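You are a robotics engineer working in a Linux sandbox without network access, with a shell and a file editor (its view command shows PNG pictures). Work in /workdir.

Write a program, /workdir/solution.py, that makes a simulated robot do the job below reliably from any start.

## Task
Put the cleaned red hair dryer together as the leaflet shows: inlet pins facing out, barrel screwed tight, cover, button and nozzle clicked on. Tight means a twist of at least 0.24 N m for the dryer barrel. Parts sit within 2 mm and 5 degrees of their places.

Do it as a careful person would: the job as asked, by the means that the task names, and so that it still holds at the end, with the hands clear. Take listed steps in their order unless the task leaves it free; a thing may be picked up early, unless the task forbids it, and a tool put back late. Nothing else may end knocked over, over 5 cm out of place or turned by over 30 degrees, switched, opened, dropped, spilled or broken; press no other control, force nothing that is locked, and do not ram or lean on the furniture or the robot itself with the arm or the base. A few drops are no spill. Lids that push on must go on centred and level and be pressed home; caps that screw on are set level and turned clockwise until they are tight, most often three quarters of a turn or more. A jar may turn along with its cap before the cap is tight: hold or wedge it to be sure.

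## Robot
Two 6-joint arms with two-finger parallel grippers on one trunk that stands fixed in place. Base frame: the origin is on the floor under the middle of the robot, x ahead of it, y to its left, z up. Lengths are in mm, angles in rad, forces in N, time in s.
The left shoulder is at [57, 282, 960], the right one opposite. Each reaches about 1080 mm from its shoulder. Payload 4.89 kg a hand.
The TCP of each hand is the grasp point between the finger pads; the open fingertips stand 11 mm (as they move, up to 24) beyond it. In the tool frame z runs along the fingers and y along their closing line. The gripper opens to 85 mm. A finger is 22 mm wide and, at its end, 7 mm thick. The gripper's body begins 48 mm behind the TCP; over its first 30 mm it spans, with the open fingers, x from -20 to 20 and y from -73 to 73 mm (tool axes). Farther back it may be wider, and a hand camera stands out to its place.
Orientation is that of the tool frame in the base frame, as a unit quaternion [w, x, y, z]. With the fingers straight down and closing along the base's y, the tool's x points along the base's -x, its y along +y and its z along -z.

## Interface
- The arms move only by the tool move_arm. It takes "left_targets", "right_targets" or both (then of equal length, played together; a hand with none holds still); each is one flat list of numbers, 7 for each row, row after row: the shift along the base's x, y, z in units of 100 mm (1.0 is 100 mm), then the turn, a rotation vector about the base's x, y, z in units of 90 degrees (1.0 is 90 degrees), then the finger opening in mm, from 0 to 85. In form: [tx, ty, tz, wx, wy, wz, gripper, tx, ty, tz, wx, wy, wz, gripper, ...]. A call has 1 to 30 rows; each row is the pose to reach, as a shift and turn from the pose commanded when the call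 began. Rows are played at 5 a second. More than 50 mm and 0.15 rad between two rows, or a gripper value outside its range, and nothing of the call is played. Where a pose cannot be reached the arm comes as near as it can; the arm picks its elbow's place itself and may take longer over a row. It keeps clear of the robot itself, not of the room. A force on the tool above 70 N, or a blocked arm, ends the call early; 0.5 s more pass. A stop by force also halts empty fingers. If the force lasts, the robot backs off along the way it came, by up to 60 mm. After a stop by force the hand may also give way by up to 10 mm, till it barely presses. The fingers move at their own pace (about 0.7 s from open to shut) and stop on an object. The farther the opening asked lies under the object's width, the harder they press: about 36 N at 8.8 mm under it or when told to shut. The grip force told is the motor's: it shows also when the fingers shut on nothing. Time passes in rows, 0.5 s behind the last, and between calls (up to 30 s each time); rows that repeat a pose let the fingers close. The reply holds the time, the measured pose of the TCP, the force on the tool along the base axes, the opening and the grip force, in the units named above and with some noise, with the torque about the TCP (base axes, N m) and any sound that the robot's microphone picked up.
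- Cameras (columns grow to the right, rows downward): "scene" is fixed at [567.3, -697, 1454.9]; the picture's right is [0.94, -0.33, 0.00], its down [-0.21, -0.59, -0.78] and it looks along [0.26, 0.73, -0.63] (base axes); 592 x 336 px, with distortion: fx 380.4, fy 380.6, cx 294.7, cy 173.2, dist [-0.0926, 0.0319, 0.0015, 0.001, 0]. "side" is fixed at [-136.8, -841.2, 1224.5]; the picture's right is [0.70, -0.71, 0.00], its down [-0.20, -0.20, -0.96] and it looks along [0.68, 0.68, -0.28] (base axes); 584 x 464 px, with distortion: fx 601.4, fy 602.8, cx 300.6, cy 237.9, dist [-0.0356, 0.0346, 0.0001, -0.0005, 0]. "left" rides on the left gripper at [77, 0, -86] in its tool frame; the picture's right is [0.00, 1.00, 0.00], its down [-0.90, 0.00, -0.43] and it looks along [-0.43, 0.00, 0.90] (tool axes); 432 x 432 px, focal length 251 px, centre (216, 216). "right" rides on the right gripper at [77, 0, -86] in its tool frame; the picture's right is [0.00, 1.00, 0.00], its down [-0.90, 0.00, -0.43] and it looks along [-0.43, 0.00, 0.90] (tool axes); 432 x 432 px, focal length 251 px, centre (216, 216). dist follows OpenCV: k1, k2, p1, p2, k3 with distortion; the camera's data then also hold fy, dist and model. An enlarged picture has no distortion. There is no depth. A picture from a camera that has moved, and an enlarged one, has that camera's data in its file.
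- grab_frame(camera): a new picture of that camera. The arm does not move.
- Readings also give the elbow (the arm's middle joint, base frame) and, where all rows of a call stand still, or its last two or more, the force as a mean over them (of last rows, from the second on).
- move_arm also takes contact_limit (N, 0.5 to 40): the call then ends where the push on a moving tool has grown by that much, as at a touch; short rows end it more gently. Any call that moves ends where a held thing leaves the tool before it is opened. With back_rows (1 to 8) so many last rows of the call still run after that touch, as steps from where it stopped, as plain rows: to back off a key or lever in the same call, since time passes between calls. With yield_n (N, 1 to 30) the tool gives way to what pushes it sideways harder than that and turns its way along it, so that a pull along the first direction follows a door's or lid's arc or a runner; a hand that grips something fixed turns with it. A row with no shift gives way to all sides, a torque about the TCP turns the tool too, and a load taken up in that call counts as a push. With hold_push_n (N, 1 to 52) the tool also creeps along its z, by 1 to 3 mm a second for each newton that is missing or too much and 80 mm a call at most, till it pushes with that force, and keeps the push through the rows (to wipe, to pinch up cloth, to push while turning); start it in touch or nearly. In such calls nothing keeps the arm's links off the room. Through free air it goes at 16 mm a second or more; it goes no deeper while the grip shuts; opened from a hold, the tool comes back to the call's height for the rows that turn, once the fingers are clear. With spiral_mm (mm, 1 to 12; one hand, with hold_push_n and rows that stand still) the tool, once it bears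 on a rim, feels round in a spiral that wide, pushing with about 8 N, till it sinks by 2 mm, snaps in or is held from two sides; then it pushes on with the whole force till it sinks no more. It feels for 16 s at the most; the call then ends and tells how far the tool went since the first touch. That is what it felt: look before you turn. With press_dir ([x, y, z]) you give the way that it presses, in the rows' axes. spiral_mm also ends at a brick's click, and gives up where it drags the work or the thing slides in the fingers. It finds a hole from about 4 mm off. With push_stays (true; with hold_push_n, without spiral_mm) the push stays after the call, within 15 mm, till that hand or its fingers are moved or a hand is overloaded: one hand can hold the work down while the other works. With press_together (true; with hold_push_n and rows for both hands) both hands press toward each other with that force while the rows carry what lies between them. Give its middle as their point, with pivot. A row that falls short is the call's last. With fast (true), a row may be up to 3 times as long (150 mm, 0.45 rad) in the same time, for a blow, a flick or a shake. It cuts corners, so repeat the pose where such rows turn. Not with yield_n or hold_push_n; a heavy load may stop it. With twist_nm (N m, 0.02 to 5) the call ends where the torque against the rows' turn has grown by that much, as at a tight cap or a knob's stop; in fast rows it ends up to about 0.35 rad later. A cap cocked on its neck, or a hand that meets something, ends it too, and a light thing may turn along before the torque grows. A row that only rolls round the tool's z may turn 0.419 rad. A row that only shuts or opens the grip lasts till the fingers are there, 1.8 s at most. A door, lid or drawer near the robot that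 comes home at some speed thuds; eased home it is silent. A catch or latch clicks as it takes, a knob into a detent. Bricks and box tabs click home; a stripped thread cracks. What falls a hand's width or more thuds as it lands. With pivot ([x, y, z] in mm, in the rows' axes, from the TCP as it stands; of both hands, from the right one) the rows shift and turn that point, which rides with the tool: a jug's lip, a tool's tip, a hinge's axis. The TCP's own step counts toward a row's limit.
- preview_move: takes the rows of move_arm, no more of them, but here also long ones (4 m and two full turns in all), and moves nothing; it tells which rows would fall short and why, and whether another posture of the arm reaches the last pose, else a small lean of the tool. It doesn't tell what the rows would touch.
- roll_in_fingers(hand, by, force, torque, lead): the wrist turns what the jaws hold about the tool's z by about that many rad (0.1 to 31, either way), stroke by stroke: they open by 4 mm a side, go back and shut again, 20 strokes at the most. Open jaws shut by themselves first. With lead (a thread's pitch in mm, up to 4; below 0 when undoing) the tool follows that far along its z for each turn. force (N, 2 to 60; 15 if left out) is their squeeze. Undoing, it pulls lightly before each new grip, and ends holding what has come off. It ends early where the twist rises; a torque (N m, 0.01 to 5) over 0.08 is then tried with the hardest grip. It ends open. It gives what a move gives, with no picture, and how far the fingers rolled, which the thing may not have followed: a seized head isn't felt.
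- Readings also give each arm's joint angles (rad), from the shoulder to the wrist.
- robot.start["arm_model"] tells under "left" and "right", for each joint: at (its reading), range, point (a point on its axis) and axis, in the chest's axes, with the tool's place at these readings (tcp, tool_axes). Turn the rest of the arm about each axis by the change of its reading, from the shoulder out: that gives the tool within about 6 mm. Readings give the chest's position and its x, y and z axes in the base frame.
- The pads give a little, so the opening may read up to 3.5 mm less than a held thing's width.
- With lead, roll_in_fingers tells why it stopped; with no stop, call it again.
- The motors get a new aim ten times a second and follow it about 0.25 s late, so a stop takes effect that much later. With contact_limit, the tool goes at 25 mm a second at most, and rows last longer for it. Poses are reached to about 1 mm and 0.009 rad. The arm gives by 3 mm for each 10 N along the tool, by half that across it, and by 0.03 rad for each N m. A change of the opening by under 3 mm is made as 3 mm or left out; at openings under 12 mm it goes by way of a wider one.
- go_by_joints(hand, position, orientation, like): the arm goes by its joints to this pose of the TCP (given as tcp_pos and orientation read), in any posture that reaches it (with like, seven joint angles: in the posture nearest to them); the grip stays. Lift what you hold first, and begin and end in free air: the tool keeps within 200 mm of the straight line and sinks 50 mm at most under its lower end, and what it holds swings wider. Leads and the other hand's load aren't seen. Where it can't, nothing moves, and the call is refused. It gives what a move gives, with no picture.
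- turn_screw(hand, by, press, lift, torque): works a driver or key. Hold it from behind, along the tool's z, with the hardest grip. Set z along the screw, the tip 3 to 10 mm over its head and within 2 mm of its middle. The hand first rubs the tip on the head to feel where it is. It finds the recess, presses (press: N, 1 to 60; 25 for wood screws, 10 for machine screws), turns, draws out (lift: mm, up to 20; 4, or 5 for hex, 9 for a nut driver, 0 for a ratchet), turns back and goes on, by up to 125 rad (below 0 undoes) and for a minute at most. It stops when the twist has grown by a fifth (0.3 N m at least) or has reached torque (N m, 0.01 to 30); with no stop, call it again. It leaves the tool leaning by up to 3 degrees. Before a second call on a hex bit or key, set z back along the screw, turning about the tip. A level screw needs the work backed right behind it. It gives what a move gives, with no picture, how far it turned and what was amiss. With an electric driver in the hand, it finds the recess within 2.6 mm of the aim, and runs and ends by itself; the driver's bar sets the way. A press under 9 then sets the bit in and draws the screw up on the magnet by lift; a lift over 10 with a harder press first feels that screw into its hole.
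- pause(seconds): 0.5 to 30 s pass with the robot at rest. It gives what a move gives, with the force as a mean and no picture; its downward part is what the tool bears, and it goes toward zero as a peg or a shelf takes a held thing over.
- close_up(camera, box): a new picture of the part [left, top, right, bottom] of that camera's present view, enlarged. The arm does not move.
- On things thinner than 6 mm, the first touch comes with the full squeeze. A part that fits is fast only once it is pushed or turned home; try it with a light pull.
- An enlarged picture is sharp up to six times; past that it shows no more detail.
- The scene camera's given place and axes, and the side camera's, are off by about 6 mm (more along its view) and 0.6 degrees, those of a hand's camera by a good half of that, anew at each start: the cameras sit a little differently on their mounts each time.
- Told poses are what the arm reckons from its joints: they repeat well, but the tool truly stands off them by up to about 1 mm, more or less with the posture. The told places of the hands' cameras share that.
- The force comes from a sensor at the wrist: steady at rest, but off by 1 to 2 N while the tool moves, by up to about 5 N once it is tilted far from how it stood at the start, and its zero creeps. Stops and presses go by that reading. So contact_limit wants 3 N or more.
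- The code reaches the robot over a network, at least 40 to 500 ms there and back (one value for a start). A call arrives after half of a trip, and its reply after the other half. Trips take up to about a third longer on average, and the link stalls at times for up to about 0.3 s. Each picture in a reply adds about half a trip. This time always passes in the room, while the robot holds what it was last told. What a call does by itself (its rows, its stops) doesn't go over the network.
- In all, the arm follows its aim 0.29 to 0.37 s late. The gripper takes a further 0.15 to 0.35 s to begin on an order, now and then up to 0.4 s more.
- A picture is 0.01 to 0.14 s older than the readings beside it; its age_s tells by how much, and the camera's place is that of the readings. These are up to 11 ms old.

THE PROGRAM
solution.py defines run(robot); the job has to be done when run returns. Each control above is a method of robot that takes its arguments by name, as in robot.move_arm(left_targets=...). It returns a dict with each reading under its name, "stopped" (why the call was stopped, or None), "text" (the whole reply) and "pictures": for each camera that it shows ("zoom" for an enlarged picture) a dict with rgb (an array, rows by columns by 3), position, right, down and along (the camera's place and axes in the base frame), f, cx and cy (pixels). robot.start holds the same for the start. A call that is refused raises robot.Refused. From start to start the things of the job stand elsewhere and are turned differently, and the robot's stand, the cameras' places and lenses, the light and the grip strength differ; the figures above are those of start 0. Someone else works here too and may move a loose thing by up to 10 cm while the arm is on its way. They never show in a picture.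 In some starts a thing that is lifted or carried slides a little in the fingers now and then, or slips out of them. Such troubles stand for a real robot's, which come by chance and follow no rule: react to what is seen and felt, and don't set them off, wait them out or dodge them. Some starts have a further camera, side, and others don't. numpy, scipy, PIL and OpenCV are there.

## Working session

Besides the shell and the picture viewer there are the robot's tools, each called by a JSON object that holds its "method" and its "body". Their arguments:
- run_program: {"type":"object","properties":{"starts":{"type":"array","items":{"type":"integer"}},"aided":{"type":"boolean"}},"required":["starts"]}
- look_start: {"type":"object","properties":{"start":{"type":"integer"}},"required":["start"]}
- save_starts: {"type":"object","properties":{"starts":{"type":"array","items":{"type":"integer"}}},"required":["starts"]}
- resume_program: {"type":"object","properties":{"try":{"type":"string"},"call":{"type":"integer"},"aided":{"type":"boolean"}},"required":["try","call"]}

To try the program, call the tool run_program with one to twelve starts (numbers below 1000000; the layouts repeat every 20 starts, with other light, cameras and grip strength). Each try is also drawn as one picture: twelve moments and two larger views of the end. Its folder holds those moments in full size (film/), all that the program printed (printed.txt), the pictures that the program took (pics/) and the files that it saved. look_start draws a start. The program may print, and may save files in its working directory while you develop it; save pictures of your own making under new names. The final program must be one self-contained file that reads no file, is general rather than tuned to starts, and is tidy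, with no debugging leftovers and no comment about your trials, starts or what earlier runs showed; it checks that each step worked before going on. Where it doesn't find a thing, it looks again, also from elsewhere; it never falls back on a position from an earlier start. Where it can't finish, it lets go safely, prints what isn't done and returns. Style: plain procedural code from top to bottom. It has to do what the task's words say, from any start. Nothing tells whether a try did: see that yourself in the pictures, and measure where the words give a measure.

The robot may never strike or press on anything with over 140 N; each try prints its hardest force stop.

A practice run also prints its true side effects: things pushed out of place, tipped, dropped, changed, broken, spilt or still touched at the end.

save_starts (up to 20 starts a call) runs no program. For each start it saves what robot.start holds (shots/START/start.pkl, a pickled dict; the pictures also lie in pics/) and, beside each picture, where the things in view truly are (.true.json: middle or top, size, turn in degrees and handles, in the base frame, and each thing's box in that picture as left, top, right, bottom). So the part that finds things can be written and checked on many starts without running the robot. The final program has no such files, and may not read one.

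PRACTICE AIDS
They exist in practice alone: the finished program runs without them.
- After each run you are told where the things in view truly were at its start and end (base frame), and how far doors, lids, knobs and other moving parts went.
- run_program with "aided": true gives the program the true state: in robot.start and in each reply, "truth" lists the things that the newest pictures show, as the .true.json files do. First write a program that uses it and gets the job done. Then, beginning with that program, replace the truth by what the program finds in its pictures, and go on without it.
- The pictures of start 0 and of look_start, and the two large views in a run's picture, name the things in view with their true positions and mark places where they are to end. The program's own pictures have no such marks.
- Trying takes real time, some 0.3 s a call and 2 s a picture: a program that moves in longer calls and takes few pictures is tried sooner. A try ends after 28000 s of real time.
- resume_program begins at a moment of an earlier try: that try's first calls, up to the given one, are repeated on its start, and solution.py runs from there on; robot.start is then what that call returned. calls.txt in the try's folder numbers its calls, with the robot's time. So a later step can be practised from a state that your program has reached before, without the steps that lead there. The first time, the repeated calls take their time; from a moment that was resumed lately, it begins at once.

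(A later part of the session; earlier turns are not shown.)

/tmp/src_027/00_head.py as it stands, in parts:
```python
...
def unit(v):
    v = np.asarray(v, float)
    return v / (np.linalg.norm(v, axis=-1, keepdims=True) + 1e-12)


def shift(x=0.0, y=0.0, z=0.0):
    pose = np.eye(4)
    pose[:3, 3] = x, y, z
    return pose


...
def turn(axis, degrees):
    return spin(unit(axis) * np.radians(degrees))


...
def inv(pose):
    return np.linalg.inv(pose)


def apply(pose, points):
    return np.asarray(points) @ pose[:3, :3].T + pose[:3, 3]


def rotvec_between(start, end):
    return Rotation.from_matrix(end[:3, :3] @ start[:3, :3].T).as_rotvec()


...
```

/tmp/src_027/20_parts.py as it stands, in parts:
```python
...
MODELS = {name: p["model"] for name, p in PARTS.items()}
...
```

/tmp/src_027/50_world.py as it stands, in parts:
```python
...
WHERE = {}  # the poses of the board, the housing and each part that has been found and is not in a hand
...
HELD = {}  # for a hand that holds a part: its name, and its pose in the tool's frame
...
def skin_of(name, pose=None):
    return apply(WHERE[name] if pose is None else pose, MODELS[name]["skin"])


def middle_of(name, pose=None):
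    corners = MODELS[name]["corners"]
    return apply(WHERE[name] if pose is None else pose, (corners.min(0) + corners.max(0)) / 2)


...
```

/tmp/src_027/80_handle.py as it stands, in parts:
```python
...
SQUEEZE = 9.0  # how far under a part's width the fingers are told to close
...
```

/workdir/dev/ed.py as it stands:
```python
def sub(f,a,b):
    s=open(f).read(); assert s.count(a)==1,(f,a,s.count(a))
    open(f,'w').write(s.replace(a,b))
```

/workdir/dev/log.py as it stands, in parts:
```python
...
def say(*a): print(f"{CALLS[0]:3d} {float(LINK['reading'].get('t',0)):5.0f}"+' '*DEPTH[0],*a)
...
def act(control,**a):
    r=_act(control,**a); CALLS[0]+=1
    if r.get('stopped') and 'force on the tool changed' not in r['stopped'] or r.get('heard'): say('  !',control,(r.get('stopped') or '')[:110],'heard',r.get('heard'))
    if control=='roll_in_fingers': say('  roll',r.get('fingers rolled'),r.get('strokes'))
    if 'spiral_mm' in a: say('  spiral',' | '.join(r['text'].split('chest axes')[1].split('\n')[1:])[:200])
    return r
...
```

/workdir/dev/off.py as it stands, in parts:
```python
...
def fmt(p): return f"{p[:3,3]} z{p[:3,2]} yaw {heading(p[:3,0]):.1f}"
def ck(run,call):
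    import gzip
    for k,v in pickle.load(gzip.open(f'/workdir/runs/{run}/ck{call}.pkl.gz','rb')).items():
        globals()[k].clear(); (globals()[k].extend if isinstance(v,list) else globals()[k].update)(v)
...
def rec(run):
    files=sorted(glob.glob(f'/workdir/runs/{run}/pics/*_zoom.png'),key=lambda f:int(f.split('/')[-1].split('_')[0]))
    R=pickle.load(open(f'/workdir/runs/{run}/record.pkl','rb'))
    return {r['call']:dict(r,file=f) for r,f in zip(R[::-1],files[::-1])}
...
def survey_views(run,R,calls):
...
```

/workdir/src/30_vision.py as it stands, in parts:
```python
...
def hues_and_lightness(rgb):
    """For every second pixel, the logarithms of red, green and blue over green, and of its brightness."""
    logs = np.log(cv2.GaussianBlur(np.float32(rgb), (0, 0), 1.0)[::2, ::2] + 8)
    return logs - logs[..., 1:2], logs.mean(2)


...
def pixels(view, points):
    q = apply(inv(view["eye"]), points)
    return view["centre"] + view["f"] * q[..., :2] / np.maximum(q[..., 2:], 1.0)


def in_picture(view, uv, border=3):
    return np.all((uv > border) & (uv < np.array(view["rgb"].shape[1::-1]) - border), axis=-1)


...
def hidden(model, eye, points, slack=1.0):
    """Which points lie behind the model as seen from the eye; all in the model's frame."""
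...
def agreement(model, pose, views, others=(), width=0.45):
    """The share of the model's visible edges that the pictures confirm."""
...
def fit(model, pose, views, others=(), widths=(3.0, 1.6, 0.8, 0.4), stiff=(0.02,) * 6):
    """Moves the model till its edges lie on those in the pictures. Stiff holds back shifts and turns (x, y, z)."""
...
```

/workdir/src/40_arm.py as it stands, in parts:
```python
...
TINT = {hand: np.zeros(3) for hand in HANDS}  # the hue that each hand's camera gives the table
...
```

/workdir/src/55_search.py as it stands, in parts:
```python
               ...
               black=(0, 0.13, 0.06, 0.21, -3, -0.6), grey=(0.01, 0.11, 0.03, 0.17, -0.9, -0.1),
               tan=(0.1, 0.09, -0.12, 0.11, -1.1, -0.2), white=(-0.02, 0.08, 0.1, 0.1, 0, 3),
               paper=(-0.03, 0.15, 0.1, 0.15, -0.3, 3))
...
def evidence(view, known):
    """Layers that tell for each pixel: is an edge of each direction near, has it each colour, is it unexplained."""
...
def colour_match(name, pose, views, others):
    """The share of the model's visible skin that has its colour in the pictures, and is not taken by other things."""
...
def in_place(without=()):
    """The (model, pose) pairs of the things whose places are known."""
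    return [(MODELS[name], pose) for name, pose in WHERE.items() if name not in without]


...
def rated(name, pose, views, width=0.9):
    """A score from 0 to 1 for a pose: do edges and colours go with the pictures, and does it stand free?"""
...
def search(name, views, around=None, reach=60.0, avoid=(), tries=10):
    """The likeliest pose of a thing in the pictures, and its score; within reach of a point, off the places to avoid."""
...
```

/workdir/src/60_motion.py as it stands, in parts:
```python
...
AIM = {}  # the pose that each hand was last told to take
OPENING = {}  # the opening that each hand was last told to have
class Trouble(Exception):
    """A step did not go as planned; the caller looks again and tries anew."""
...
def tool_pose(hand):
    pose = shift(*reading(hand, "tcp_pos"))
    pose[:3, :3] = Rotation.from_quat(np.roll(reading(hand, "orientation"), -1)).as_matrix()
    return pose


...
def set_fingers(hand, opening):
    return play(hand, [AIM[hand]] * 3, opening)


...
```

```bash
cd /workdir && export OMP_NUM_THREADS=1 OPENBLAS_NUM_THREADS=1; pkill -f st2.py; cat > /tmp/t7.py <<'EOF'
exec(open('/workdir/dev/off.py').read())
run='027_start279'; R=rec(run); ck(run,520)
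cs=sorted(R); 
# all surveys of the run: 24 successive pictures with survey-sized focal length
fs=[c for c in cs if abs(R[c]['f']-R[cs[20]]['f'])<1e-6 and c>425]
name='heat sleeve'
for k in range(0,min(len(fs),72),24):
    views=survey_views(run,R,fs[k:k+24]); WHERE.pop(name,None)
    best=max((fit(MODELS[name],shift(687,245,761.5)@turn(Z,a)@turn(Y,90)@shift(z=-35),views,widths=(3,2,1.2,.8)) for a in range(0,180,20)),key=lambda p:agreement(MODELS[name],p,views,width=.9))
    layers=[evidence(v,in_place([name])) for v in views]
    print(fs[k],fmt(best),agreement(MODELS[name],best,views,width=.9),colour_match(name,best,views,[]),rated(name,best,views))
    p,sc=search(name,views); print('  found',fmt(p),sc)
    p,sc=search(name,views,avoid=[middle_of(name,best)+(dx,dy,0) for dx in (-20,0,20) for dy in (-20,0,20)]); print('  next',p is not None and fmt(p),sc)
    for v in views[:3]:
      if in_picture(v,pixels(v,middle_of(name,best))):
        m=MODELS[name]; e=apply(inv(best),v['eye'][:3,3]); s=np.sum(unit(e-m['skin'])*m['skin_normals'],1)>0.3
        P=skin_of(name,best); P=P[s&~hidden(m,e,m['skin']+.3*m['skin_normals'])]; u,w=pixels(v,P).astype(int).T//2
        H,L=hues_and_lightness(v['rgb']); H=H-v['tint']
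        print('   u,v,l',np.percentile(H[w,u,0],[20,50,80]),np.percentile(H[w,u,2],[20,50,80]),np.percentile(L[w,u]-np.median(L),[20,50,80]))
EOF
(RUNS=027 python3 dev/st2.py 0 1 > /tmp/st_new.txt 2>&1 &) ; python3 /tmp/t7.py; sleep 200; cat /tmp/st_new.txt
```

```text
427 [652.35 252.38 763.34] z[ 0.98 -0.22 -0.01] yaw -102.9 0.6395452602687893 0.4838315654130505 0.3990656307427461
  found [720.65 237.23 762.61] z[-0.98  0.22  0.01] yaw 98.0 0.39573948995030306
  next [814.66 215.68 769.22] z[-0.4  -0.92  0.02] yaw -83.6 0.10584283161742797
   u,v,l [0.05 0.05 0.06] [-0.08 -0.06 -0.05] [-0.15  0.05  0.16]
   u,v,l [0.05 0.06 0.07] [-0.08 -0.07 -0.05] [-0.31 -0.11  0.05]
   u,v,l [0.06 0.06 0.07] [-0.09 -0.07 -0.06] [-0.31  0.11  0.22]
459 [652.32 252.91 762.6 ] z[ 0.98 -0.22 -0.01] yaw 87.3 0.6810163708864531 0.3749919639987142 0.37519125151146904
  found [652.28 252.89 762.37] z[ 0.98 -0.22 -0.01] yaw 154.0 0.3825280455740375
  next [727.92 154.45 769.48] z[0.99 0.   0.12] yaw -1.4 0.2714350624839496
   u,v,l [0.04 0.04 0.05] [-0.06 -0.05 -0.04] [-0.31 -0.16 -0.07]
   u,v,l [0.04 0.05 0.06] [-0.07 -0.06 -0.04] [-0.04  0.17  0.26]
   u,v,l [0.05 0.06 0.07] [-0.08 -0.07 -0.05] [-0.24  0.19  0.28]
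491 [720.74 237.52 762.04] z[-0.98  0.22  0.01] yaw -103.9 0.7048441902869176 0.4011571841851495 0.40156719625626786
  found [652.39 252.73 762.98] z[ 0.98 -0.22 -0.01] yaw -129.6 0.42606905804138917
  next [ 725.48 -242.78  766.69] z[0.98 0.06 0.17] yaw 3.0 0.254627616850802
   u,v,l [0.04 0.05 0.06] [-0.07 -0.06 -0.04] [-0.26 -0.15 -0.07]
   u,v,l [0.05 0.06 0.06] [-0.07 -0.06 -0.05] [-0.06  0.15  0.24]
   u,v,l [0.05 0.06 0.07] [-0.09 -0.07 -0.06] [-0.36  0.08  0.19]
260 47 73 71 47 57 60 46 45 68 47 57 45 65 70 45s
264 51 54 71 56 62 64 60 51 68 40(guar e6 a5) 54 51 71 41(butt e4 a-66) 28s
267 53 72 74 57 59 73 56 51 73 53 61 65 73 45 29s
269 47 54 66 49 49 70 53 46 69 51 56 56 70 64 32s
272 57 72 57 61 60 70 52 44 69 52 63 45 72 64 26s
276 45 63 63 48 54 67 52 44 63 60 53 58 65 63 27s
277 49 64 70 58 55 63 61 53 76 56 54 58 67 59 29s
```

```bash
cd /workdir && tail -1 /tmp/st_new.txt; for r in runs/02[457]_*; do echo "== $r: $(grep -c . $r/log.txt)"; grep -n -i 'left the tool\|slipped out\|swung\|thud' $r/log.txt | cut -c1-150 | head -8; done
```

```text
279 56 68 59 43 53 65 49 46 59 52 58 46 69 60 27s
== runs/024_start151: 245
== runs/024_start221: 252
== runs/024_start222: 211
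== runs/024_start223: 214
== runs/024_start226: 276
32: 68   134    ! move_arm stopped in row 10 (right hand): the held thing left the tool; the commanded pose is now the measured one heard thud
33:the right arm was stopped: stopped in row 10 (right hand): the held thing left the tool; the commanded pose is now the measured one
77:180   374     ! move_arm stopped in row 11 (left hand): the held thing left the tool; the commanded pose is now the measured one heard None
78:the left arm was stopped: stopped in row 11 (left hand): the held thing left the tool; the commanded pose is now the measured one
== runs/024_start227: 334
== runs/024_start233: 248
184:426   895    ! move_arm stopped in row 8 (left hand): the held thing left the tool; the commanded pose is now the measured one heard thud
185:the left arm was stopped: stopped in row 8 (left hand): the held thing left the tool; the commanded pose is now the measured one
== runs/024_start239: 211
41: 91   159     ! move_arm stopped in row 12 (right hand): the held thing left the tool; the commanded pose is now the measured one heard None
42:the right arm was stopped: stopped in row 12 (right hand): the held thing left the tool; the commanded pose is now the measured one
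== runs/025_start244: 261
== runs/025_start248: 218
69:184   336     ! move_arm stopped in row 4 (right hand): the held thing left the tool; the commanded pose is now the measured one heard None
70:the right arm was stopped: stopped in row 4 (right hand): the held thing left the tool; the commanded pose is now the measured one
== runs/025_start249: 262
== runs/025_start252: 244
158:355   849     ! move_arm stopped in row 5 (right hand): the held thing left the tool; the commanded pose is now the measured one heard None
159:the right arm was stopped: stopped in row 5 (right hand): the held thing left the tool; the commanded pose is now the measured one
== runs/025_start254: 222
== runs/025_start256: 248
114:253   531     ! move_arm stopped in row 2 (left hand): the held thing left the tool; the commanded pose is now the measured one heard None
115:the left arm was stopped: stopped in row 2 (left hand): the held thing left the tool; the commanded pose is now the measured one
124:302   598    ! move_arm  heard thud
201:511  1172     ! move_arm stopped in row 5 (left hand): the held thing left the tool; the commanded pose is now the measured one heard None
202:the left arm was stopped: stopped in row 5 (left hand): the held thing left the tool; the commanded pose is now the measured one
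== runs/025_start257: 143
== runs/025_start258: 277
136:350   650     ! move_arm stopped in row 4 (left hand): the held thing left the tool; the commanded pose is now the measured one heard None
137:the left arm was stopped: stopped in row 4 (left hand): the held thing left the tool; the commanded pose is now the measured one
147:the hair guard has slipped out of the fingers
149:396   716    ! move_arm stopped in row 1 (left hand): the held thing left the tool; the commanded pose is now the measured one heard None
== runs/027_start260: 248
104:237   538    ! move_arm stopped in row 7 (left hand): the held thing left the tool; the commanded pose is now the measured one heard thud
105:the left arm was stopped: stopped in row 7 (left hand): the held thing left the tool; the commanded pose is now the measured one
202:476  1087     ! move_arm stopped in row 5 (right hand): the held thing left the tool; the commanded pose is now the measured one heard None
203:the right arm was stopped: stopped in row 5 (right hand): the held thing left the tool; the commanded pose is now the measured one
== runs/027_start264: 275
== runs/027_start267: 243
== runs/027_start269: 252
144:316   718    ! move_arm stopped in row 8 (left hand): the held thing left the tool; the commanded pose is now the measured one heard thud
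145:the left arm was stopped: stopped in row 8 (left hand): the held thing left the tool; the commanded pose is now the measured one
== runs/027_start272: 229
84:the cool button has swung in the fingers
== runs/027_start276: 248
== runs/027_start277: 232
== runs/027_start279: 312
187:425  1013    ! move_arm stopped in row 14 (left hand): the held thing left the tool; the commanded pose is now the measured one heard thud
188:the left arm was stopped: stopped in row 14 (left hand): the held thing left the tool; the commanded pose is now the measured one
```

```bash
cd /workdir && cat src/70_plan.py; sed -n 30,200p src/40_arm.py; cat src/50_world.py
```

```text
# ---------------------------------------------------------------- choosing grasps

FAILED = []  # the tool's poses in grasps that did not work


def room_for_hand(name, grasp, width):
    """Whether the part leaves room for the hand when that holds it in this pose (given in the part's frame)."""
    points = apply(inv(grasp), MODELS[name]["skin"])
    across, beyond = np.abs(points[:, 0]), points[:, 2] - tip_length(width)
    alongside = (across < 12) & (beyond < 1) & (across + beyond < 9.6)
    boxes = gripper_boxes(width)[2:, :, None]
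    inside = np.all((points > boxes[:, 0] + 0.5) & (points < boxes[:, 1] - 0.5), axis=2)
    return not inside.any() and np.all(np.abs(points[alongside, 1]) < width / 2 + 0.8)


@lru_cache(None)
def grasps(name):
    """All ways to hold the part: the tool's pose in its frame, the width, how poor the hold is, if it can be fitted."""
    is_round, found = PARTS[name]["folds"] == 0, []
    for order, p in enumerate(PARTS[name]["pinches"]):
        swings = range(0, 181 if is_round else 360, 10)
        ways = [(0, d, k, True) for k, d in enumerate(p["fitting"])]
        ways += [(swing, d, k, False) for swing in swings for k, d in enumerate(p["depths"])]
        for swing, depth, rank, fitting in ways:
            along = apply(turn(p["axis"], swing), -Z if p["axis"][2] == 0 else X)
            pose = shift(*p["anchor"] + (depth - tip_length(p["width"])) * along)
            pose[:3, :3] = np.stack([np.cross(p["axis"], along), p["axis"], along], 1)
            if fitting or room_for_hand(name, pose, p["width"]):
                found += [dict(pose=turn(Z, yaw) @ pose @ turn(Z, flip), width=p["width"], fitting=fitting,
                               reach=tip_length(p["width"]) - depth, cost=0.6 * rank + 0.3 * min(order, 2))
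                          for yaw in range(0, 360 if is_round else 1, 10) for flip in (0, 180)[:2 - (is_round and not swing)]]
    return found


def strain(hand, tool):
    """A small cost for poses near the ends of the arm's reach or its wrist's roll; None if out of reach."""
    arm = posture(hand, tool)
    return arm and abs(arm["roll"]) / 250 + max(0, arm["span"] - 770) / 40


def doubt(tool):
    """A cost for a grasp that is much like some that have failed."""
    return 3 * sum(np.linalg.norm(pose[:3, 3] - tool[:3, 3]) < 12 and np.linalg.norm(rotvec_between(pose, tool)) < 0.3
                   for pose in FAILED)


def best_opening(hand, tool, width, maps):
    """The opening that leaves most room on the way in to a grasp, and that room; 0 if there is none."""
    best = 0, 0
    if clearance(hand, tool, width, maps):
        for gap in (7, 4.5, 2.5):
            opening = min(85, width + 2 * gap)
            if gap > best[1]:
                room = min(clearance(hand, tool @ shift(z=-back), opening, maps) for back in (0, 12, 25, 40))
                best = max(best, (opening, min(room, gap)), key=lambda option: option[1])
    return best


def seat_poses(name):
    """The part's equal poses in its seat, centred on the part that takes it."""
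    base, seat = PARTS[name]["base"], WHERE["housing"] @ PARTS[name]["seat"]
    if base in PARTS:
        seat[:2, 3] = (WHERE[base] @ inv(PARTS[base]["seat"]) @ PARTS[name]["seat"])[:2, 3]
    return [seat @ turn(Z, yaw) for yaw in np.arange(0, 360, 360 / (PARTS[name]["folds"] or 24))]


def nearest_seat(name, pose):
    return min(seat_poses(name), key=lambda seat: np.linalg.norm(rotvec_between(seat, pose)))


def rise_over_seat(name):
    """How far the part has to be over its seat to be clear of what is already assembled."""
    seat = seat_poses(name)[0]
    points = skin_of(name, seat)[::4]
    heights = relief(loose_parts())[2]
    under = np.concatenate([seat[:3, 3] + share * (points - seat[:3, 3]) for share in (1, 0.5, 0.1)])
    return max(0.0, float(heights[cells(under)].max() - points[:, 2].min()))


def guided_height(name):
    """The height over its seat below which the part is guided from the sides."""
    return max(PARTS[name]["snug"] + 1.5, rise_over_seat(name) - 2)


def in_seat(name):
    """Whether the part stands straight in its seat, or only needs pushing down."""
    off = inv(nearest_seat(name, WHERE[name])) @ WHERE[name]
    return (np.hypot(off[0, 3], off[1, 3]) < 3 and off[2, 3] < guided_height(name) + 1 and angle(off[:3, 2], Z) < 8
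            and angle(off[:3, 0], X) < 12)


def choose_seat(hand, name, held, width, rise, maps):
    """Of the part's equal seats, the one that the hand gets it into best: (cost, turn about its axis), or None."""
    options = []
    for k, seat in enumerate(seat_poses(name)):
        tool = shift(z=PARTS[name]["drop"]) @ seat @ inv(held)
        costs = [strain(hand, shift(z=up) @ tool) for up in (0, rise + 20)]
        if None not in costs:
            side_on = abs(tool[:3, 0] @ WHERE["housing"][:3, 0]) * (PARTS[name]["folds"] == 0)
            options.append((max(costs) + 0.3 * side_on, k, tool))
    return next(((cost, k) for cost, k, tool in sorted(options, key=lambda o: o[0])
                 if clearance(hand, tool, width + 10, maps) >= 4), None)


def plan_fitting(name, without=()):
    """The best hand, grasp and opening to take the part in and put it straight into its seat; None if none will do."""
    maps, loose_maps = relief([name, *without]), relief([name, *without, *ASSEMBLED])
    rise, seating, best = rise_over_seat(name), {}, None
    for grasp, hand in product([g for g in grasps(name) if g["fitting"]], HANDS):
        tool = WHERE[name] @ grasp["pose"]
        effort = strain(hand, tool)
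        if effort is None or angle(tool[:3, 2], -Z) > 60:
            continue
        key = hand, (grasp["pose"][2, 3] if PARTS[name]["folds"] == 0 else id(grasp))
        if key not in seating:
            seating[key] = choose_seat(hand, name, inv(grasp["pose"]), grasp["width"], rise, loose_maps)
        if seating[key] is None or (best and grasp["cost"] + effort + seating[key][0] > best["cost"]):
            continue
        opening, room = best_opening(hand, tool, grasp["width"], maps)
        cost = grasp["cost"] + effort + seating[key][0] + doubt(tool) + 7 / max(room, 1e-3) - 1
        if room and (best is None or cost < best["cost"]):
            best = dict(cost=cost, name=name, hand=hand, grasp=grasp, approach=grasp["pose"], opening=opening, rest=None)
    return best


def free_spots(hand, without):
    """Level, free places within easy reach of this hand and of the left one, which reaches all seats; best first."""
    points, heights = grid_points()[::2, ::2], relief(without)[0][::2, ::2]
    floor = ground(points)
    uneven = cv2.morphologyEx(floor.astype(np.float32), cv2.MORPH_GRADIENT, np.ones((3, 3))) > 1
    level, free = (cv2.distanceTransform(mask.astype(np.uint8), cv2.DIST_L2, 3) * 2 * CELL
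                   for mask in (~uneven, np.abs(heights - floor) < 1))
    merit = np.minimum(free, 100) - np.linalg.norm((points - WHERE["housing"][:3, 3])[..., :2], axis=2) / 12
    merit -= 2 * np.maximum(0, board_distance(points)[..., 0])
    for arm in (hand, "left"):
        reach = np.linalg.norm((points - shoulder(arm))[..., :2], axis=2)
        merit -= 2 * np.maximum(0, reach - 850) + np.maximum(0, 620 - reach)
    merit[(level < 42) | (free < 45)] = -np.inf
    spots = []
    while len(spots) < 5 and merit.max() > -np.inf:
        at = np.unravel_index(merit.argmax(), merit.shape)
        spots.append(points[at] + floor[at] * Z)
        merit[np.linalg.norm(points - points[at], axis=2) < 60] = -np.inf
    return spots


def choose_spot(hand, name, held, width, rest, spots, maps, spare):
    """A pose in which the hand can stand the part down as it should rest, with some height to spare; or None."""
    middle = apply(rest, MODELS[name]["corners"].mean(0))
    for spot in spots:
        poses = [settled(MODELS[name], shift(*spot) @ turn(Z, yaw) @ shift(*-middle) @ rest) for yaw in range(0, 360, 20)]
        options = [(strain(hand, pose @ inv(held)), k) for k, pose in enumerate(poses)]
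        for _, k in sorted((effort + 0.5 * poses[k][0, 2], k) for effort, k in options if effort is not None):
            tool = shift(z=1 - spare) @ poses[k] @ inv(held)
            away = [tool, tool @ shift(z=-40), shift(z=50) @ tool]
            if clearance(hand, tool, width, maps) and min(clearance(hand, t, width + 14, maps) for t in away) >= 7:
                return poses[k]
    return None


def rests_from(name, grasp):
    """The ways the part may be stood down from this grasp, each with a cost: upright, nearer to that, or as it lies."""
    up = WHERE[name][2, :3]
    tilt, options = angle(up, Z), [(0, np.eye(4))]
    for stop, sign in product(PARTS[name]["stops"], (1, -1)):
        rest = turn(grasp["pose"][:3, 1], sign * stop)
        if stop < tilt - 40 and angle(rest[:3, 2], Z) > 10:
            options.append((4 + stop / 12, rest))
    return options + [(16, align(up, Z))] * int(tilt > 45)


def plan_standing(name, without=()):
    """The best way to take the part and stand it down on a free spot, upright or nearer to that; None if none."""
    maps, spots = relief([name, *without]), {hand: free_spots(hand, [name, *without]) for hand in HANDS}
    options, places, best = [], {}, None
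    for grasp, skew in product(grasps(name), (0, 6, -6) if PARTS[name]["folds"] else (0,)):
        approach = grasp["pose"] @ about(grasp["reach"] * Z, turn(X, skew)) if skew else grasp["pose"]
        tool = WHERE[name] @ approach
        if tool[2, 2] < -0.4 and abs(tool[2, 1]) < 0.5:
            for cost, rest in rests_from(name, grasp):
                leans = np.degrees(np.arccos(np.clip([-tool[2, 2], -(rest @ grasp["pose"])[2, 2]], -1, 1)))
                if leans[1] < 78:
                    cost += grasp["cost"] + leans @ leans / 1500 + 3 * abs(tool[2, 1]) + abs(skew) / 4
                    options.append((cost, grasp, approach, rest))
    for (cost, grasp, approach, rest), hand in product(sorted(options, key=lambda o: o[0]), HANDS):
        tool = WHERE[name] @ approach
        effort = strain(hand, tool)
        if effort is None or (best and cost + effort > best["cost"]):
            continue
        opening, room = best_opening(hand, tool, grasp["width"], maps)
        cost += effort + doubt(tool) + 7 / max(room, 1e-3) - 1
        if room and (best is None or cost < best["cost"]):
            key = hand, *(rest @ grasp["pose"])[2].round(2), grasp["width"], rest[2, 2]
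            if key not in places:
                places[key] = choose_spot(hand, name, inv(grasp["pose"]), grasp["width"], rest, spots[hand], maps, 0.7)
            if places[key] is not None:
                best = dict(cost=cost, name=name, hand=hand, grasp=grasp, approach=approach, opening=opening, rest=rest)
    return best


def plan_next(name, may_fit):
    """The next move toward fitting the part: fitting it, standing it up, or clearing away a part that is in the way."""
    middles = {n: middle_of(n) for n in loose_parts()}
    places = middles.pop(name), seat_poses(name)[0][:3, 3]
    distance = {n: min(np.linalg.norm((middle - place)[:2]) for place in places) for n, middle in middles.items()}
    neighbours = sorted((n for n in distance if distance[n] < 150), key=distance.get)
    for planner in (plan_fitting, plan_standing) if may_fit else (plan_standing,):
        plan = planner(name)
        if plan is None and neighbours and planner(name, neighbours):
            blocking = list(neighbours)
            for other in neighbours[::-1]:
                if planner(name, [n for n in blocking if n != other]):
                    blocking.remove(other)
            plan = next(filter(None, map(plan_standing, blocking)), None)
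        if plan:
            return plan
    return None
    u, z = bend @ out, bend[2]
    span = np.hypot(u, z)
    roll = heading([-link @ tool[:3, 0], -link @ tool[:3, 1]])
    if not 330 < span < MAX_SPAN or abs(tool[:3, 2] @ across) > 0.9 or abs(roll) > MAX_ROLL or link @ out < -0.1:
        return None
    lift = np.arctan2(z, u) + np.arccos((span ** 2 + UPPER_ARM ** 2 - FOREARM ** 2) / (2 * span * UPPER_ARM))
    elbow = UPPER_ARM * (np.cos(lift) * out + np.sin(lift) * Z)
    forearm_end = u * out + z * Z
    joints = [wrist, bend, forearm_end, 0.7 * forearm_end + 0.3 * elbow, 0.35 * forearm_end + 0.65 * elbow, elbow]
    return dict(roll=roll, span=span, joints=np.array(joints) + shoulder(hand))


def tip_length(opening):
    """How far the fingertips stand beyond the TCP."""
    return float(np.interp(opening, (14, 28, 42, 55, 70, 85), (24.6, 24.0, 22.6, 20.3, 16.6, 11.6)))


def gripper_boxes(opening):
    """The hand as boxes in the tool's frame: rows of low and high corners, with the two pads first."""
    half, tip = opening / 2, tip_length(opening)
    finger = [((-11, half, tip - 38), (11, half + 6.7, tip)), ((-8, half + 6.7, tip - 44), (8, half + 14, tip - 6)),
              ((-14, half + 2, tip - 58), (14, half + 35, tip - 43))]
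    for share in (0.17, 0.5, 0.83):
        y, z = half + 8 + share * (5 - half), tip - 45 - share * (tip + 37)
        finger.append(((-20, y - 10, z - 11), (20, y + 10, z + 11)))
        y, z = half + 28 + share * (38 - half), tip - 52 - share * (22 + tip + 0.25 * opening)
        finger.append(((-14, y - 12, z - 11), (14, y + 9, z + 11)))
    right = np.array(finger, float)
    left = np.sort(right * (1, -1, 1), axis=1)
    body = [((-20, -43, -100), (20, 43, -49)), ((-38, -38, -200), (38, 38, -100)), ((62, -16, -122), (103, 16, -83)),
            ((38, -6, -132), (62, 6, -105)), ((-58, -20, -128), (-28, 20, -84))]
    return np.concatenate([right[:1], left[:1], right[1:], left[1:], body])


@lru_cache(None)
def gripper_cloud(opening):
    """Points on the hand's outside, and the height each should keep over things."""
    points, height = [], []
    for k, (low, high) in enumerate(gripper_boxes(opening)):
        steps = np.ceil((high - low) / (4 if k < 2 else 9)).astype(int) + 1
        grid = np.stack(np.meshgrid(*[np.linspace(a, b, n) for a, b, n in zip(low, high, steps)]), -1).reshape(-1, 3)
        grid = grid[np.any(np.isclose(grid, low) | np.isclose(grid, high), axis=1)]
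        if k < 2:  # the pads' tips are chamfered
            grid[:, 0] *= np.where(grid[:, 2] > high[2] - 1, 0.75, 1)
        points.append(grid)
        height.append(np.clip((tip_length(opening) - grid[:, 2]) / 8, 0.8, 8))
    return np.concatenate(points), np.concatenate(height)


@lru_cache(None)
def gripper_shape(opening):
    """What the hand hides from its own camera."""
    return shape(*[block("black", *zip(low - 0.8, high + 0.8)) for low, high in gripper_boxes(opening)[:-4]], spacing=20)



def open_pads_shape():
    """The two finger pads at the widest opening, each a rubber face on a backing."""
    face = np.array([(10.93, -25.93), (-10.93, -25.93), (-10.93, 8.31), (-8.02, 11.5), (8.02, 11.5), (10.93, 8.31)])

    def slab(y0, y1):
        return loft("black", [[(k * x, y, k * z) for x, z in face] for y, k in ((y0, 0), (y0, 1), (y1, 1), (y1, 0))])

    return shape(slab(42.78, 44.31), slab(44.31, 49.44), slab(-44.31, -42.78), slab(-49.44, -44.31), spacing=1.5)

# ---------------------------------------------------------------- what stands where, and ways that keep clear of it

WHERE = {}  # the poses of the board, the housing and each part that has been found and is not in a hand
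ASSEMBLED = ["housing"]
HELD = {}  # for a hand that holds a part: its name, and its pose in the tool's frame
CELL, GRID_ORIGIN, GRID_SIZE = 2.0, np.array([150.0, -900.0]), (600, 900)
ROOM = dict(table=740.0, fixed=np.full(GRID_SIZE, 860.0, np.float32))  # heights of all but the dryer's parts
MARGINS = (2, 4, 7, 12, 20)
TO_WALL, TO_TABLE_EDGE = 210.0, 140.0  # the room that is used beyond the board's left end, and in front of it


def loose_parts():
    return [name for name in WHERE if name in PARTS and name not in ASSEMBLED]


def skin_of(name, pose=None):
    return apply(WHERE[name] if pose is None else pose, MODELS[name]["skin"])


def middle_of(name, pose=None):
    corners = MODELS[name]["corners"]
    return apply(WHERE[name] if pose is None else pose, (corners.min(0) + corners.max(0)) / 2)


def cells(points):
    index = ((points[..., :2] - GRID_ORIGIN) / CELL).astype(int)
    return np.clip(index[..., 0], 0, GRID_SIZE[0] - 1), np.clip(index[..., 1], 0, GRID_SIZE[1] - 1)


def grid_points():
    i, j = np.indices(GRID_SIZE)
    return np.stack([GRID_ORIGIN[0] + (i + 0.5) * CELL, GRID_ORIGIN[1] + (j + 0.5) * CELL, np.zeros(GRID_SIZE)], -1)


def disc(radius):
    n = int(round(radius / CELL))
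    return cv2.getStructuringElement(cv2.MORPH_ELLIPSE, (2 * n + 1, 2 * n + 1))


def board_distance(points):
    """How far the points lie beyond the board's ends and its long sides; negative on the board."""
    return np.abs(apply(inv(WHERE["board"]), points)[..., :2] - BOARD_MIDDLE) - BOARD_HALF


def ground(points, grown=0.0):
    """The height of the board or the table under the points."""
    return ROOM["table"] + BOARD_THICKNESS * (board_distance(points).max(-1) < grown)


def settled(model, pose, grown=0.0):
    """The pose raised or lowered till the model rests on the board or the table."""
    points = apply(pose, np.concatenate([model["corners"], model["skin"][::6]]))
    return shift(z=np.max(ground(points, grown) - points[:, 2])) @ pose


def off_ground(model, pose):
    """How far the model floats or is sunk, allowing for doubt about where the board ends."""
    low, high = (settled(model, pose, grown)[2, 3] for grown in (-4, 4))
    return abs(pose[2, 3] - np.clip(pose[2, 3], low, high))


def over_housing(point):
    x, y, _ = apply(inv(WHERE["housing"]), point)
    return np.hypot(x, y) < 42 or (0 < x < 168 and abs(y) < 22)


def relief(without=()):
    """Height maps of everything but the named parts: as it is, and widened by each margin and by the arm's radius."""
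    heights = ROOM["fixed"].copy()
    for name, pose in WHERE.items():
        if name not in without:
            points = apply(pose, np.concatenate([MODELS[name]["skin"], MODELS[name]["points"]]))
            np.maximum.at(heights, cells(points), points[:, 2].astype(np.float32))
    heights = cv2.morphologyEx(heights, cv2.MORPH_CLOSE, np.ones((3, 3)))
    maps = {margin: cv2.dilate(heights, disc(margin)) for margin in MARGINS}
    passing = cv2.dilate(maps[20], disc(34))
    return {0: heights, "passing arm": passing, "arm": cv2.dilate(passing, disc(12)) + 6, **maps}


def over_loose_parts(maps):
    """The height maps filled up to the tallest loose part, since that may have been moved anywhere."""
    top = max([skin_of(name)[:, 2].max() for name in loose_parts()], default=0.0)
    return {key: np.maximum(heights, np.float32(top - 8)) for key, heights in maps.items()}


def margin_of(points, maps):
    """The widest margin that all the points keep, sideways, from things as high as they are; 0 if none."""
    at = cells(points)
    return next((m for m in MARGINS[::-1] if np.all(points[:, 2] > maps[m][at])), 0)


def clearance(hand, tool, opening, maps, load=None, height=0.0):
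    """The margin that the hand and its load keep in this pose; 0 if they would touch, or the arm can't get there."""
    arm = posture(hand, tool)
    if arm is None or np.any(arm["joints"][:, 2] - 76 < maps["arm"][cells(arm["joints"])]):
        return 0
    cloud, keep = gripper_cloud(round(opening))
    points = apply(tool, cloud) - np.outer(keep + height, Z)
    if load is not None:
        points = np.concatenate([points, apply(tool @ load[1], MODELS[load[0]]["skin"][::8]) + (2.5 - height) * Z])
    return margin_of(points, maps)


def leaning(tool):
    """Splits an orientation into a lean of the fingers from straight down, and a heading before that."""
    lean = align(-Z, tool[:3, 2])
    return rotvec_between(np.eye(4), lean), heading(-(inv(lean) @ tool)[:3, 0])


def sweep(hand, start, end, step=28.0, angle_step=7.0):
    """Poses from start to end along a straight line, rolling the way round that the wrist allows."""
    (lean0, yaw0), (lean1, yaw1) = leaning(start), leaning(end)
    yaws = []
    for pose, yaw in ((start, yaw0), (end, yaw1)):
        middle = heading(pose[:3, 3] - shoulder(hand)) + 10 * side(hand)
        arm = posture(hand, pose)
        near = middle + arm["roll"] if arm else middle
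        yaws.append(near + (yaw - near + 180) % 360 - 180)
    way = end[:3, 3] - start[:3, 3]
    amount = np.hypot(yaws[1] - yaws[0], np.degrees(np.linalg.norm(lean1 - lean0)))
    amount = max(amount, np.degrees(np.linalg.norm(rotvec_between(start, end))))
    count = int(max(np.linalg.norm(way) / step, amount * 1.15 / angle_step)) + 1
    return [placed(spin(lean0 + s * (lean1 - lean0)) @ turn(Z, yaws[0] + s * (yaws[1] - yaws[0])) @ DOWN,
                   start[:3, 3] + s * way) for s in np.arange(1, count + 1) / count]


def raised(hand, tool, height):
    """The pose with its TCP lifted to that height, drawn in toward the shoulder if the arm's reach needs it."""
    inward = unit((shoulder(hand) - tool[:3, 3]) * (1, 1, 0))
    lifted = shift(z=max(0.0, height - tool[2, 3])) @ tool
    options = [shift(*inward * d) @ lifted for d in range(0, 160, 6)]
    return next((pose for pose in options if posture(hand, pose)), lifted)


def find_way(hand, start, goal, openings, maps, load=None):
    """Poses that go up, across as low as keeps well clear, and down to the goal; or None.

    The fingers have the first of the openings on the way up, and the second on the way down.
    """
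    maps = dict(maps, arm=maps["passing arm"])
    high, lowest = over_loose_parts(maps), min(start[2, 3], goal[2, 3])
    best, best_margin = None, 0
    for height in [lowest] + [h for h in ROOM["table"] + np.arange(90, 400, 20) if h > lowest]:
        up, over = raised(hand, start, height), raised(hand, goal, height)
        across = sweep(hand, up, over)
        if any(clearance(hand, pose, opening, high, load, 16) < 12
               for pose, opening in product(across[::-1] + [up], {*openings, sum(openings) / 2})):
            continue
        margins = [max(1, clearance(hand, pose, openings[0], maps, load)) for pose in sweep(hand, start, up, 12)[1:]]
        margins += [clearance(hand, pose, openings[1], maps, load) for pose in sweep(hand, over, goal, 12)[:-1]]
        if min(margins + [4]) > best_margin:
            rise = [] if np.allclose(start, up) else sweep(hand, start, up, 20)
            descent = [] if np.allclose(goal, over) else sweep(hand, over, goal, 12)
            best, best_margin = (rise, across, descent), min(margins + [4])
        if best_margin == 4:
            break
    return best
```

```bash
cd /workdir && python3 - <<'EOF'
import glob,re
for r in sorted(glob.glob('runs/02[457]_*')):
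    L=open(r+'/log.txt').read().split('\n')
    for i,l in enumerate(L):
        if '!' in l and 'left the tool' in l:
            take=[x for x in L[:i] if ' take ' in x and ' w ' in x][-1]; name=re.search(r'take (\w+ \w+)',take).group(1)
            ti=L.index(take); held=sum(' held ' in x for x in L[ti:i])
            nxt=[x for x in L[i:] if 'pose '+name in x][:1]
            print(r[-3:],name,'calls after take',int(l[:4])-int(take[:4]),'row',re.search(r'row (\d+)',l).group(1),'held',held,'rest',re.search(r'rest (\w+)',take).group(1),'from',re.search(r'tool (\[.*?\])',take).group(1),'->',nxt[0].split(name)[1] if nxt else None)
EOF
```

```text
226 cord inlet calls after take 9 row 10 held 0 rest None from [ 687.5 -307.3  782.3] ->  [ 657.  -274.7  739.5] z[ 0. -0.  1.] y127.0 0.83
226 fan switch calls after take 11 row 11 held 1 rest 0 from [680.8 -15.4 767. ] ->  [678.1 -14.5 739.6] z[ 0. -0.  1.] y75.2 0.77
233 heat sleeve calls after take 8 row 8 held 0 rest None from [851.6 209.  818. ] ->  [851.7 200.5 751.6] z[0. 0. 1.] y-1.3 0.74
239 fan switch calls after take 9 row 12 held 1 rest 90 from [ 987.4 -225.   770.2] ->  [ 893.6 -160.2  751.5] z[0. 0. 1.] y130.9 0.77
248 handle cover calls after take 7 row 4 held 0 rest None from [ 834.1 -245.1  776.3] ->  [ 841.  -259.9  748.4] z[-0.   -0.12  0.99] y-70.0 0.65
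252 dryer barrel calls after take 10 row 5 held 1 rest 0 from [872.9  41.4 785.1] ->  [880.2  98.6 789.6] z[-0.44 -0.89 -0.14] y47.6 0.55
256 lint filter calls after take 25 row 2 held 2 rest None from [741.7 289.3 782.9] ->  [790.2 175.3 755.5] z[ 0. -0.  1.] y-0.1 0.58
256 fan wheel calls after take 9 row 5 held 1 rest 0 from [683.1 244.6 775.7] ->  [683.4 240.9 738.9] z[ 0. -0.  1.] y27.8 0.63
258 hair guard calls after take 7 row 4 held 0 rest 0 from [805.5 482.1 781.1] ->  [805.1 479.6 749.8] z[0.   0.36 0.93] y16.1 0.73
258 hair guard calls after take 8 row 1 held 0 rest 0 from [804.7 482.9 780.4] ->  [805.7 481.5 749.4] z[-0.    0.34  0.94] y7.7 0.7
260 hair guard calls after take 8 row 7 held 0 rest None from [809.6 408.9 780.2] ->  [808.9 409.5 751.6] z[0. 0. 1.] y-3.6 0.56
260 front grille calls after take 9 row 5 held 1 rest 0 from [903.1 -15.6 786. ] ->  [907.  -12.9 751.7] z[-0. -0.  1.] y-6.1 0.64
269 fan wheel calls after take 8 row 8 held 0 rest None from [774.3 257.1 788. ] ->  [777.5 245.  750.6] z[ 0. -0.  1.] y-6.7 0.58
279 heat sleeve calls after take 7 row 14 held 0 rest None from [683.5 377.  805.9] -> None
```

```bash
cd /workdir && python3 - <<'EOF'
exec(open('dev/ed.py').read())
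sub('src/55_search.py','tan=(0.1, 0.09, -0.12, 0.11, -1.1, -0.2)','tan=(0.09, 0.09, -0.11, 0.11, -1.1, -0.1)')
EOF
python3 /tmp/t7.py | grep -v 'u,v'
cat > dev/drop.py <<'EOF'

# ---- practice only: lets go of each part once on its way, to exercise the recovery
LEFT={}; RNG=[]
_follow=follow
def follow(hand,poses,opening=None,**options):
    if hand in HELD and sys._getframe(1).f_code.co_name=='travel':
        name=HELD[hand][0]
        if not RNG: RNG.append(np.random.default_rng(int(abs(TINT['left'][0]+TINT['right'][2])*1e6)))
        if name not in LEFT: LEFT[name]=RNG[0].uniform(60,300)
        P=np.array([p[:3,3] for p in [AIM[hand]]+poses]); way=np.cumsum(np.linalg.norm(np.diff(P,axis=0),axis=1))
        k=int(np.searchsorted(way,LEFT[name]))
        if k<min(len(poses),25):
            LEFT[name]=1e9; start,w=AIM[hand],OPENING[hand]; ps=(poses+poses[-1:]*3)[:k+3]
            rows=[[*(p[:3,3]-start[:3,3])/100,*rotvec_between(start,p)/(np.pi/2),w if i<k else min(85,w+SQUEEZE+9)] for i,p in enumerate(ps)]
            act('move_arm',**{f'{hand}_targets':[float(v) for r in rows for v in r]})
            AIM[hand]=tool_pose(hand); set_fingers(hand,w)
            say('LETGO',name,fmt(ps[k]@HELD[hand][1]))
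            raise Trouble('(let go)')
        LEFT[name]-=way[-1]
    return _follow(hand,poses,opening,**options)
EOF
cat dev/mk.sh; dev/mk.sh src/*.py dev/log.py dev/drop.py
```

```text
427 [652.35 252.38 763.34] z[ 0.98 -0.22 -0.01] yaw -102.9 0.6395452602687893 0.6655094824815172 0.46803071037957267
  found [720.65 237.23 762.61] z[-0.98  0.22  0.01] yaw 98.0 0.4766032697261961
  next [796.78 155.77 769.36] z[-0.99 -0.01  0.12] yaw -179.9 0.13414892056342098
459 [652.32 252.91 762.6 ] z[ 0.98 -0.22 -0.01] yaw 87.3 0.6810163708864531 0.571584699453552 0.46321436610124356
  found [652.28 252.89 762.37] z[ 0.98 -0.22 -0.01] yaw 154.0 0.47015822651315303
  next [727.92 154.45 769.48] z[0.99 0.   0.12] yaw -1.4 0.3311059331818635
491 [720.74 237.52 762.04] z[-0.98  0.22  0.01] yaw -103.9 0.7048441902869176 0.6386370941819351 0.5066732910686841
  found [652.39 252.73 762.98] z[ 0.98 -0.22 -0.01] yaw -129.6 0.511567407787953
  next [ 725.48 -242.78  766.69] z[0.98 0.06 0.17] yaw 3.0 0.291252122716374
#!/bin/bash
cd /workdir; cat "$@" > solution.py; python3 -m py_compile solution.py
```

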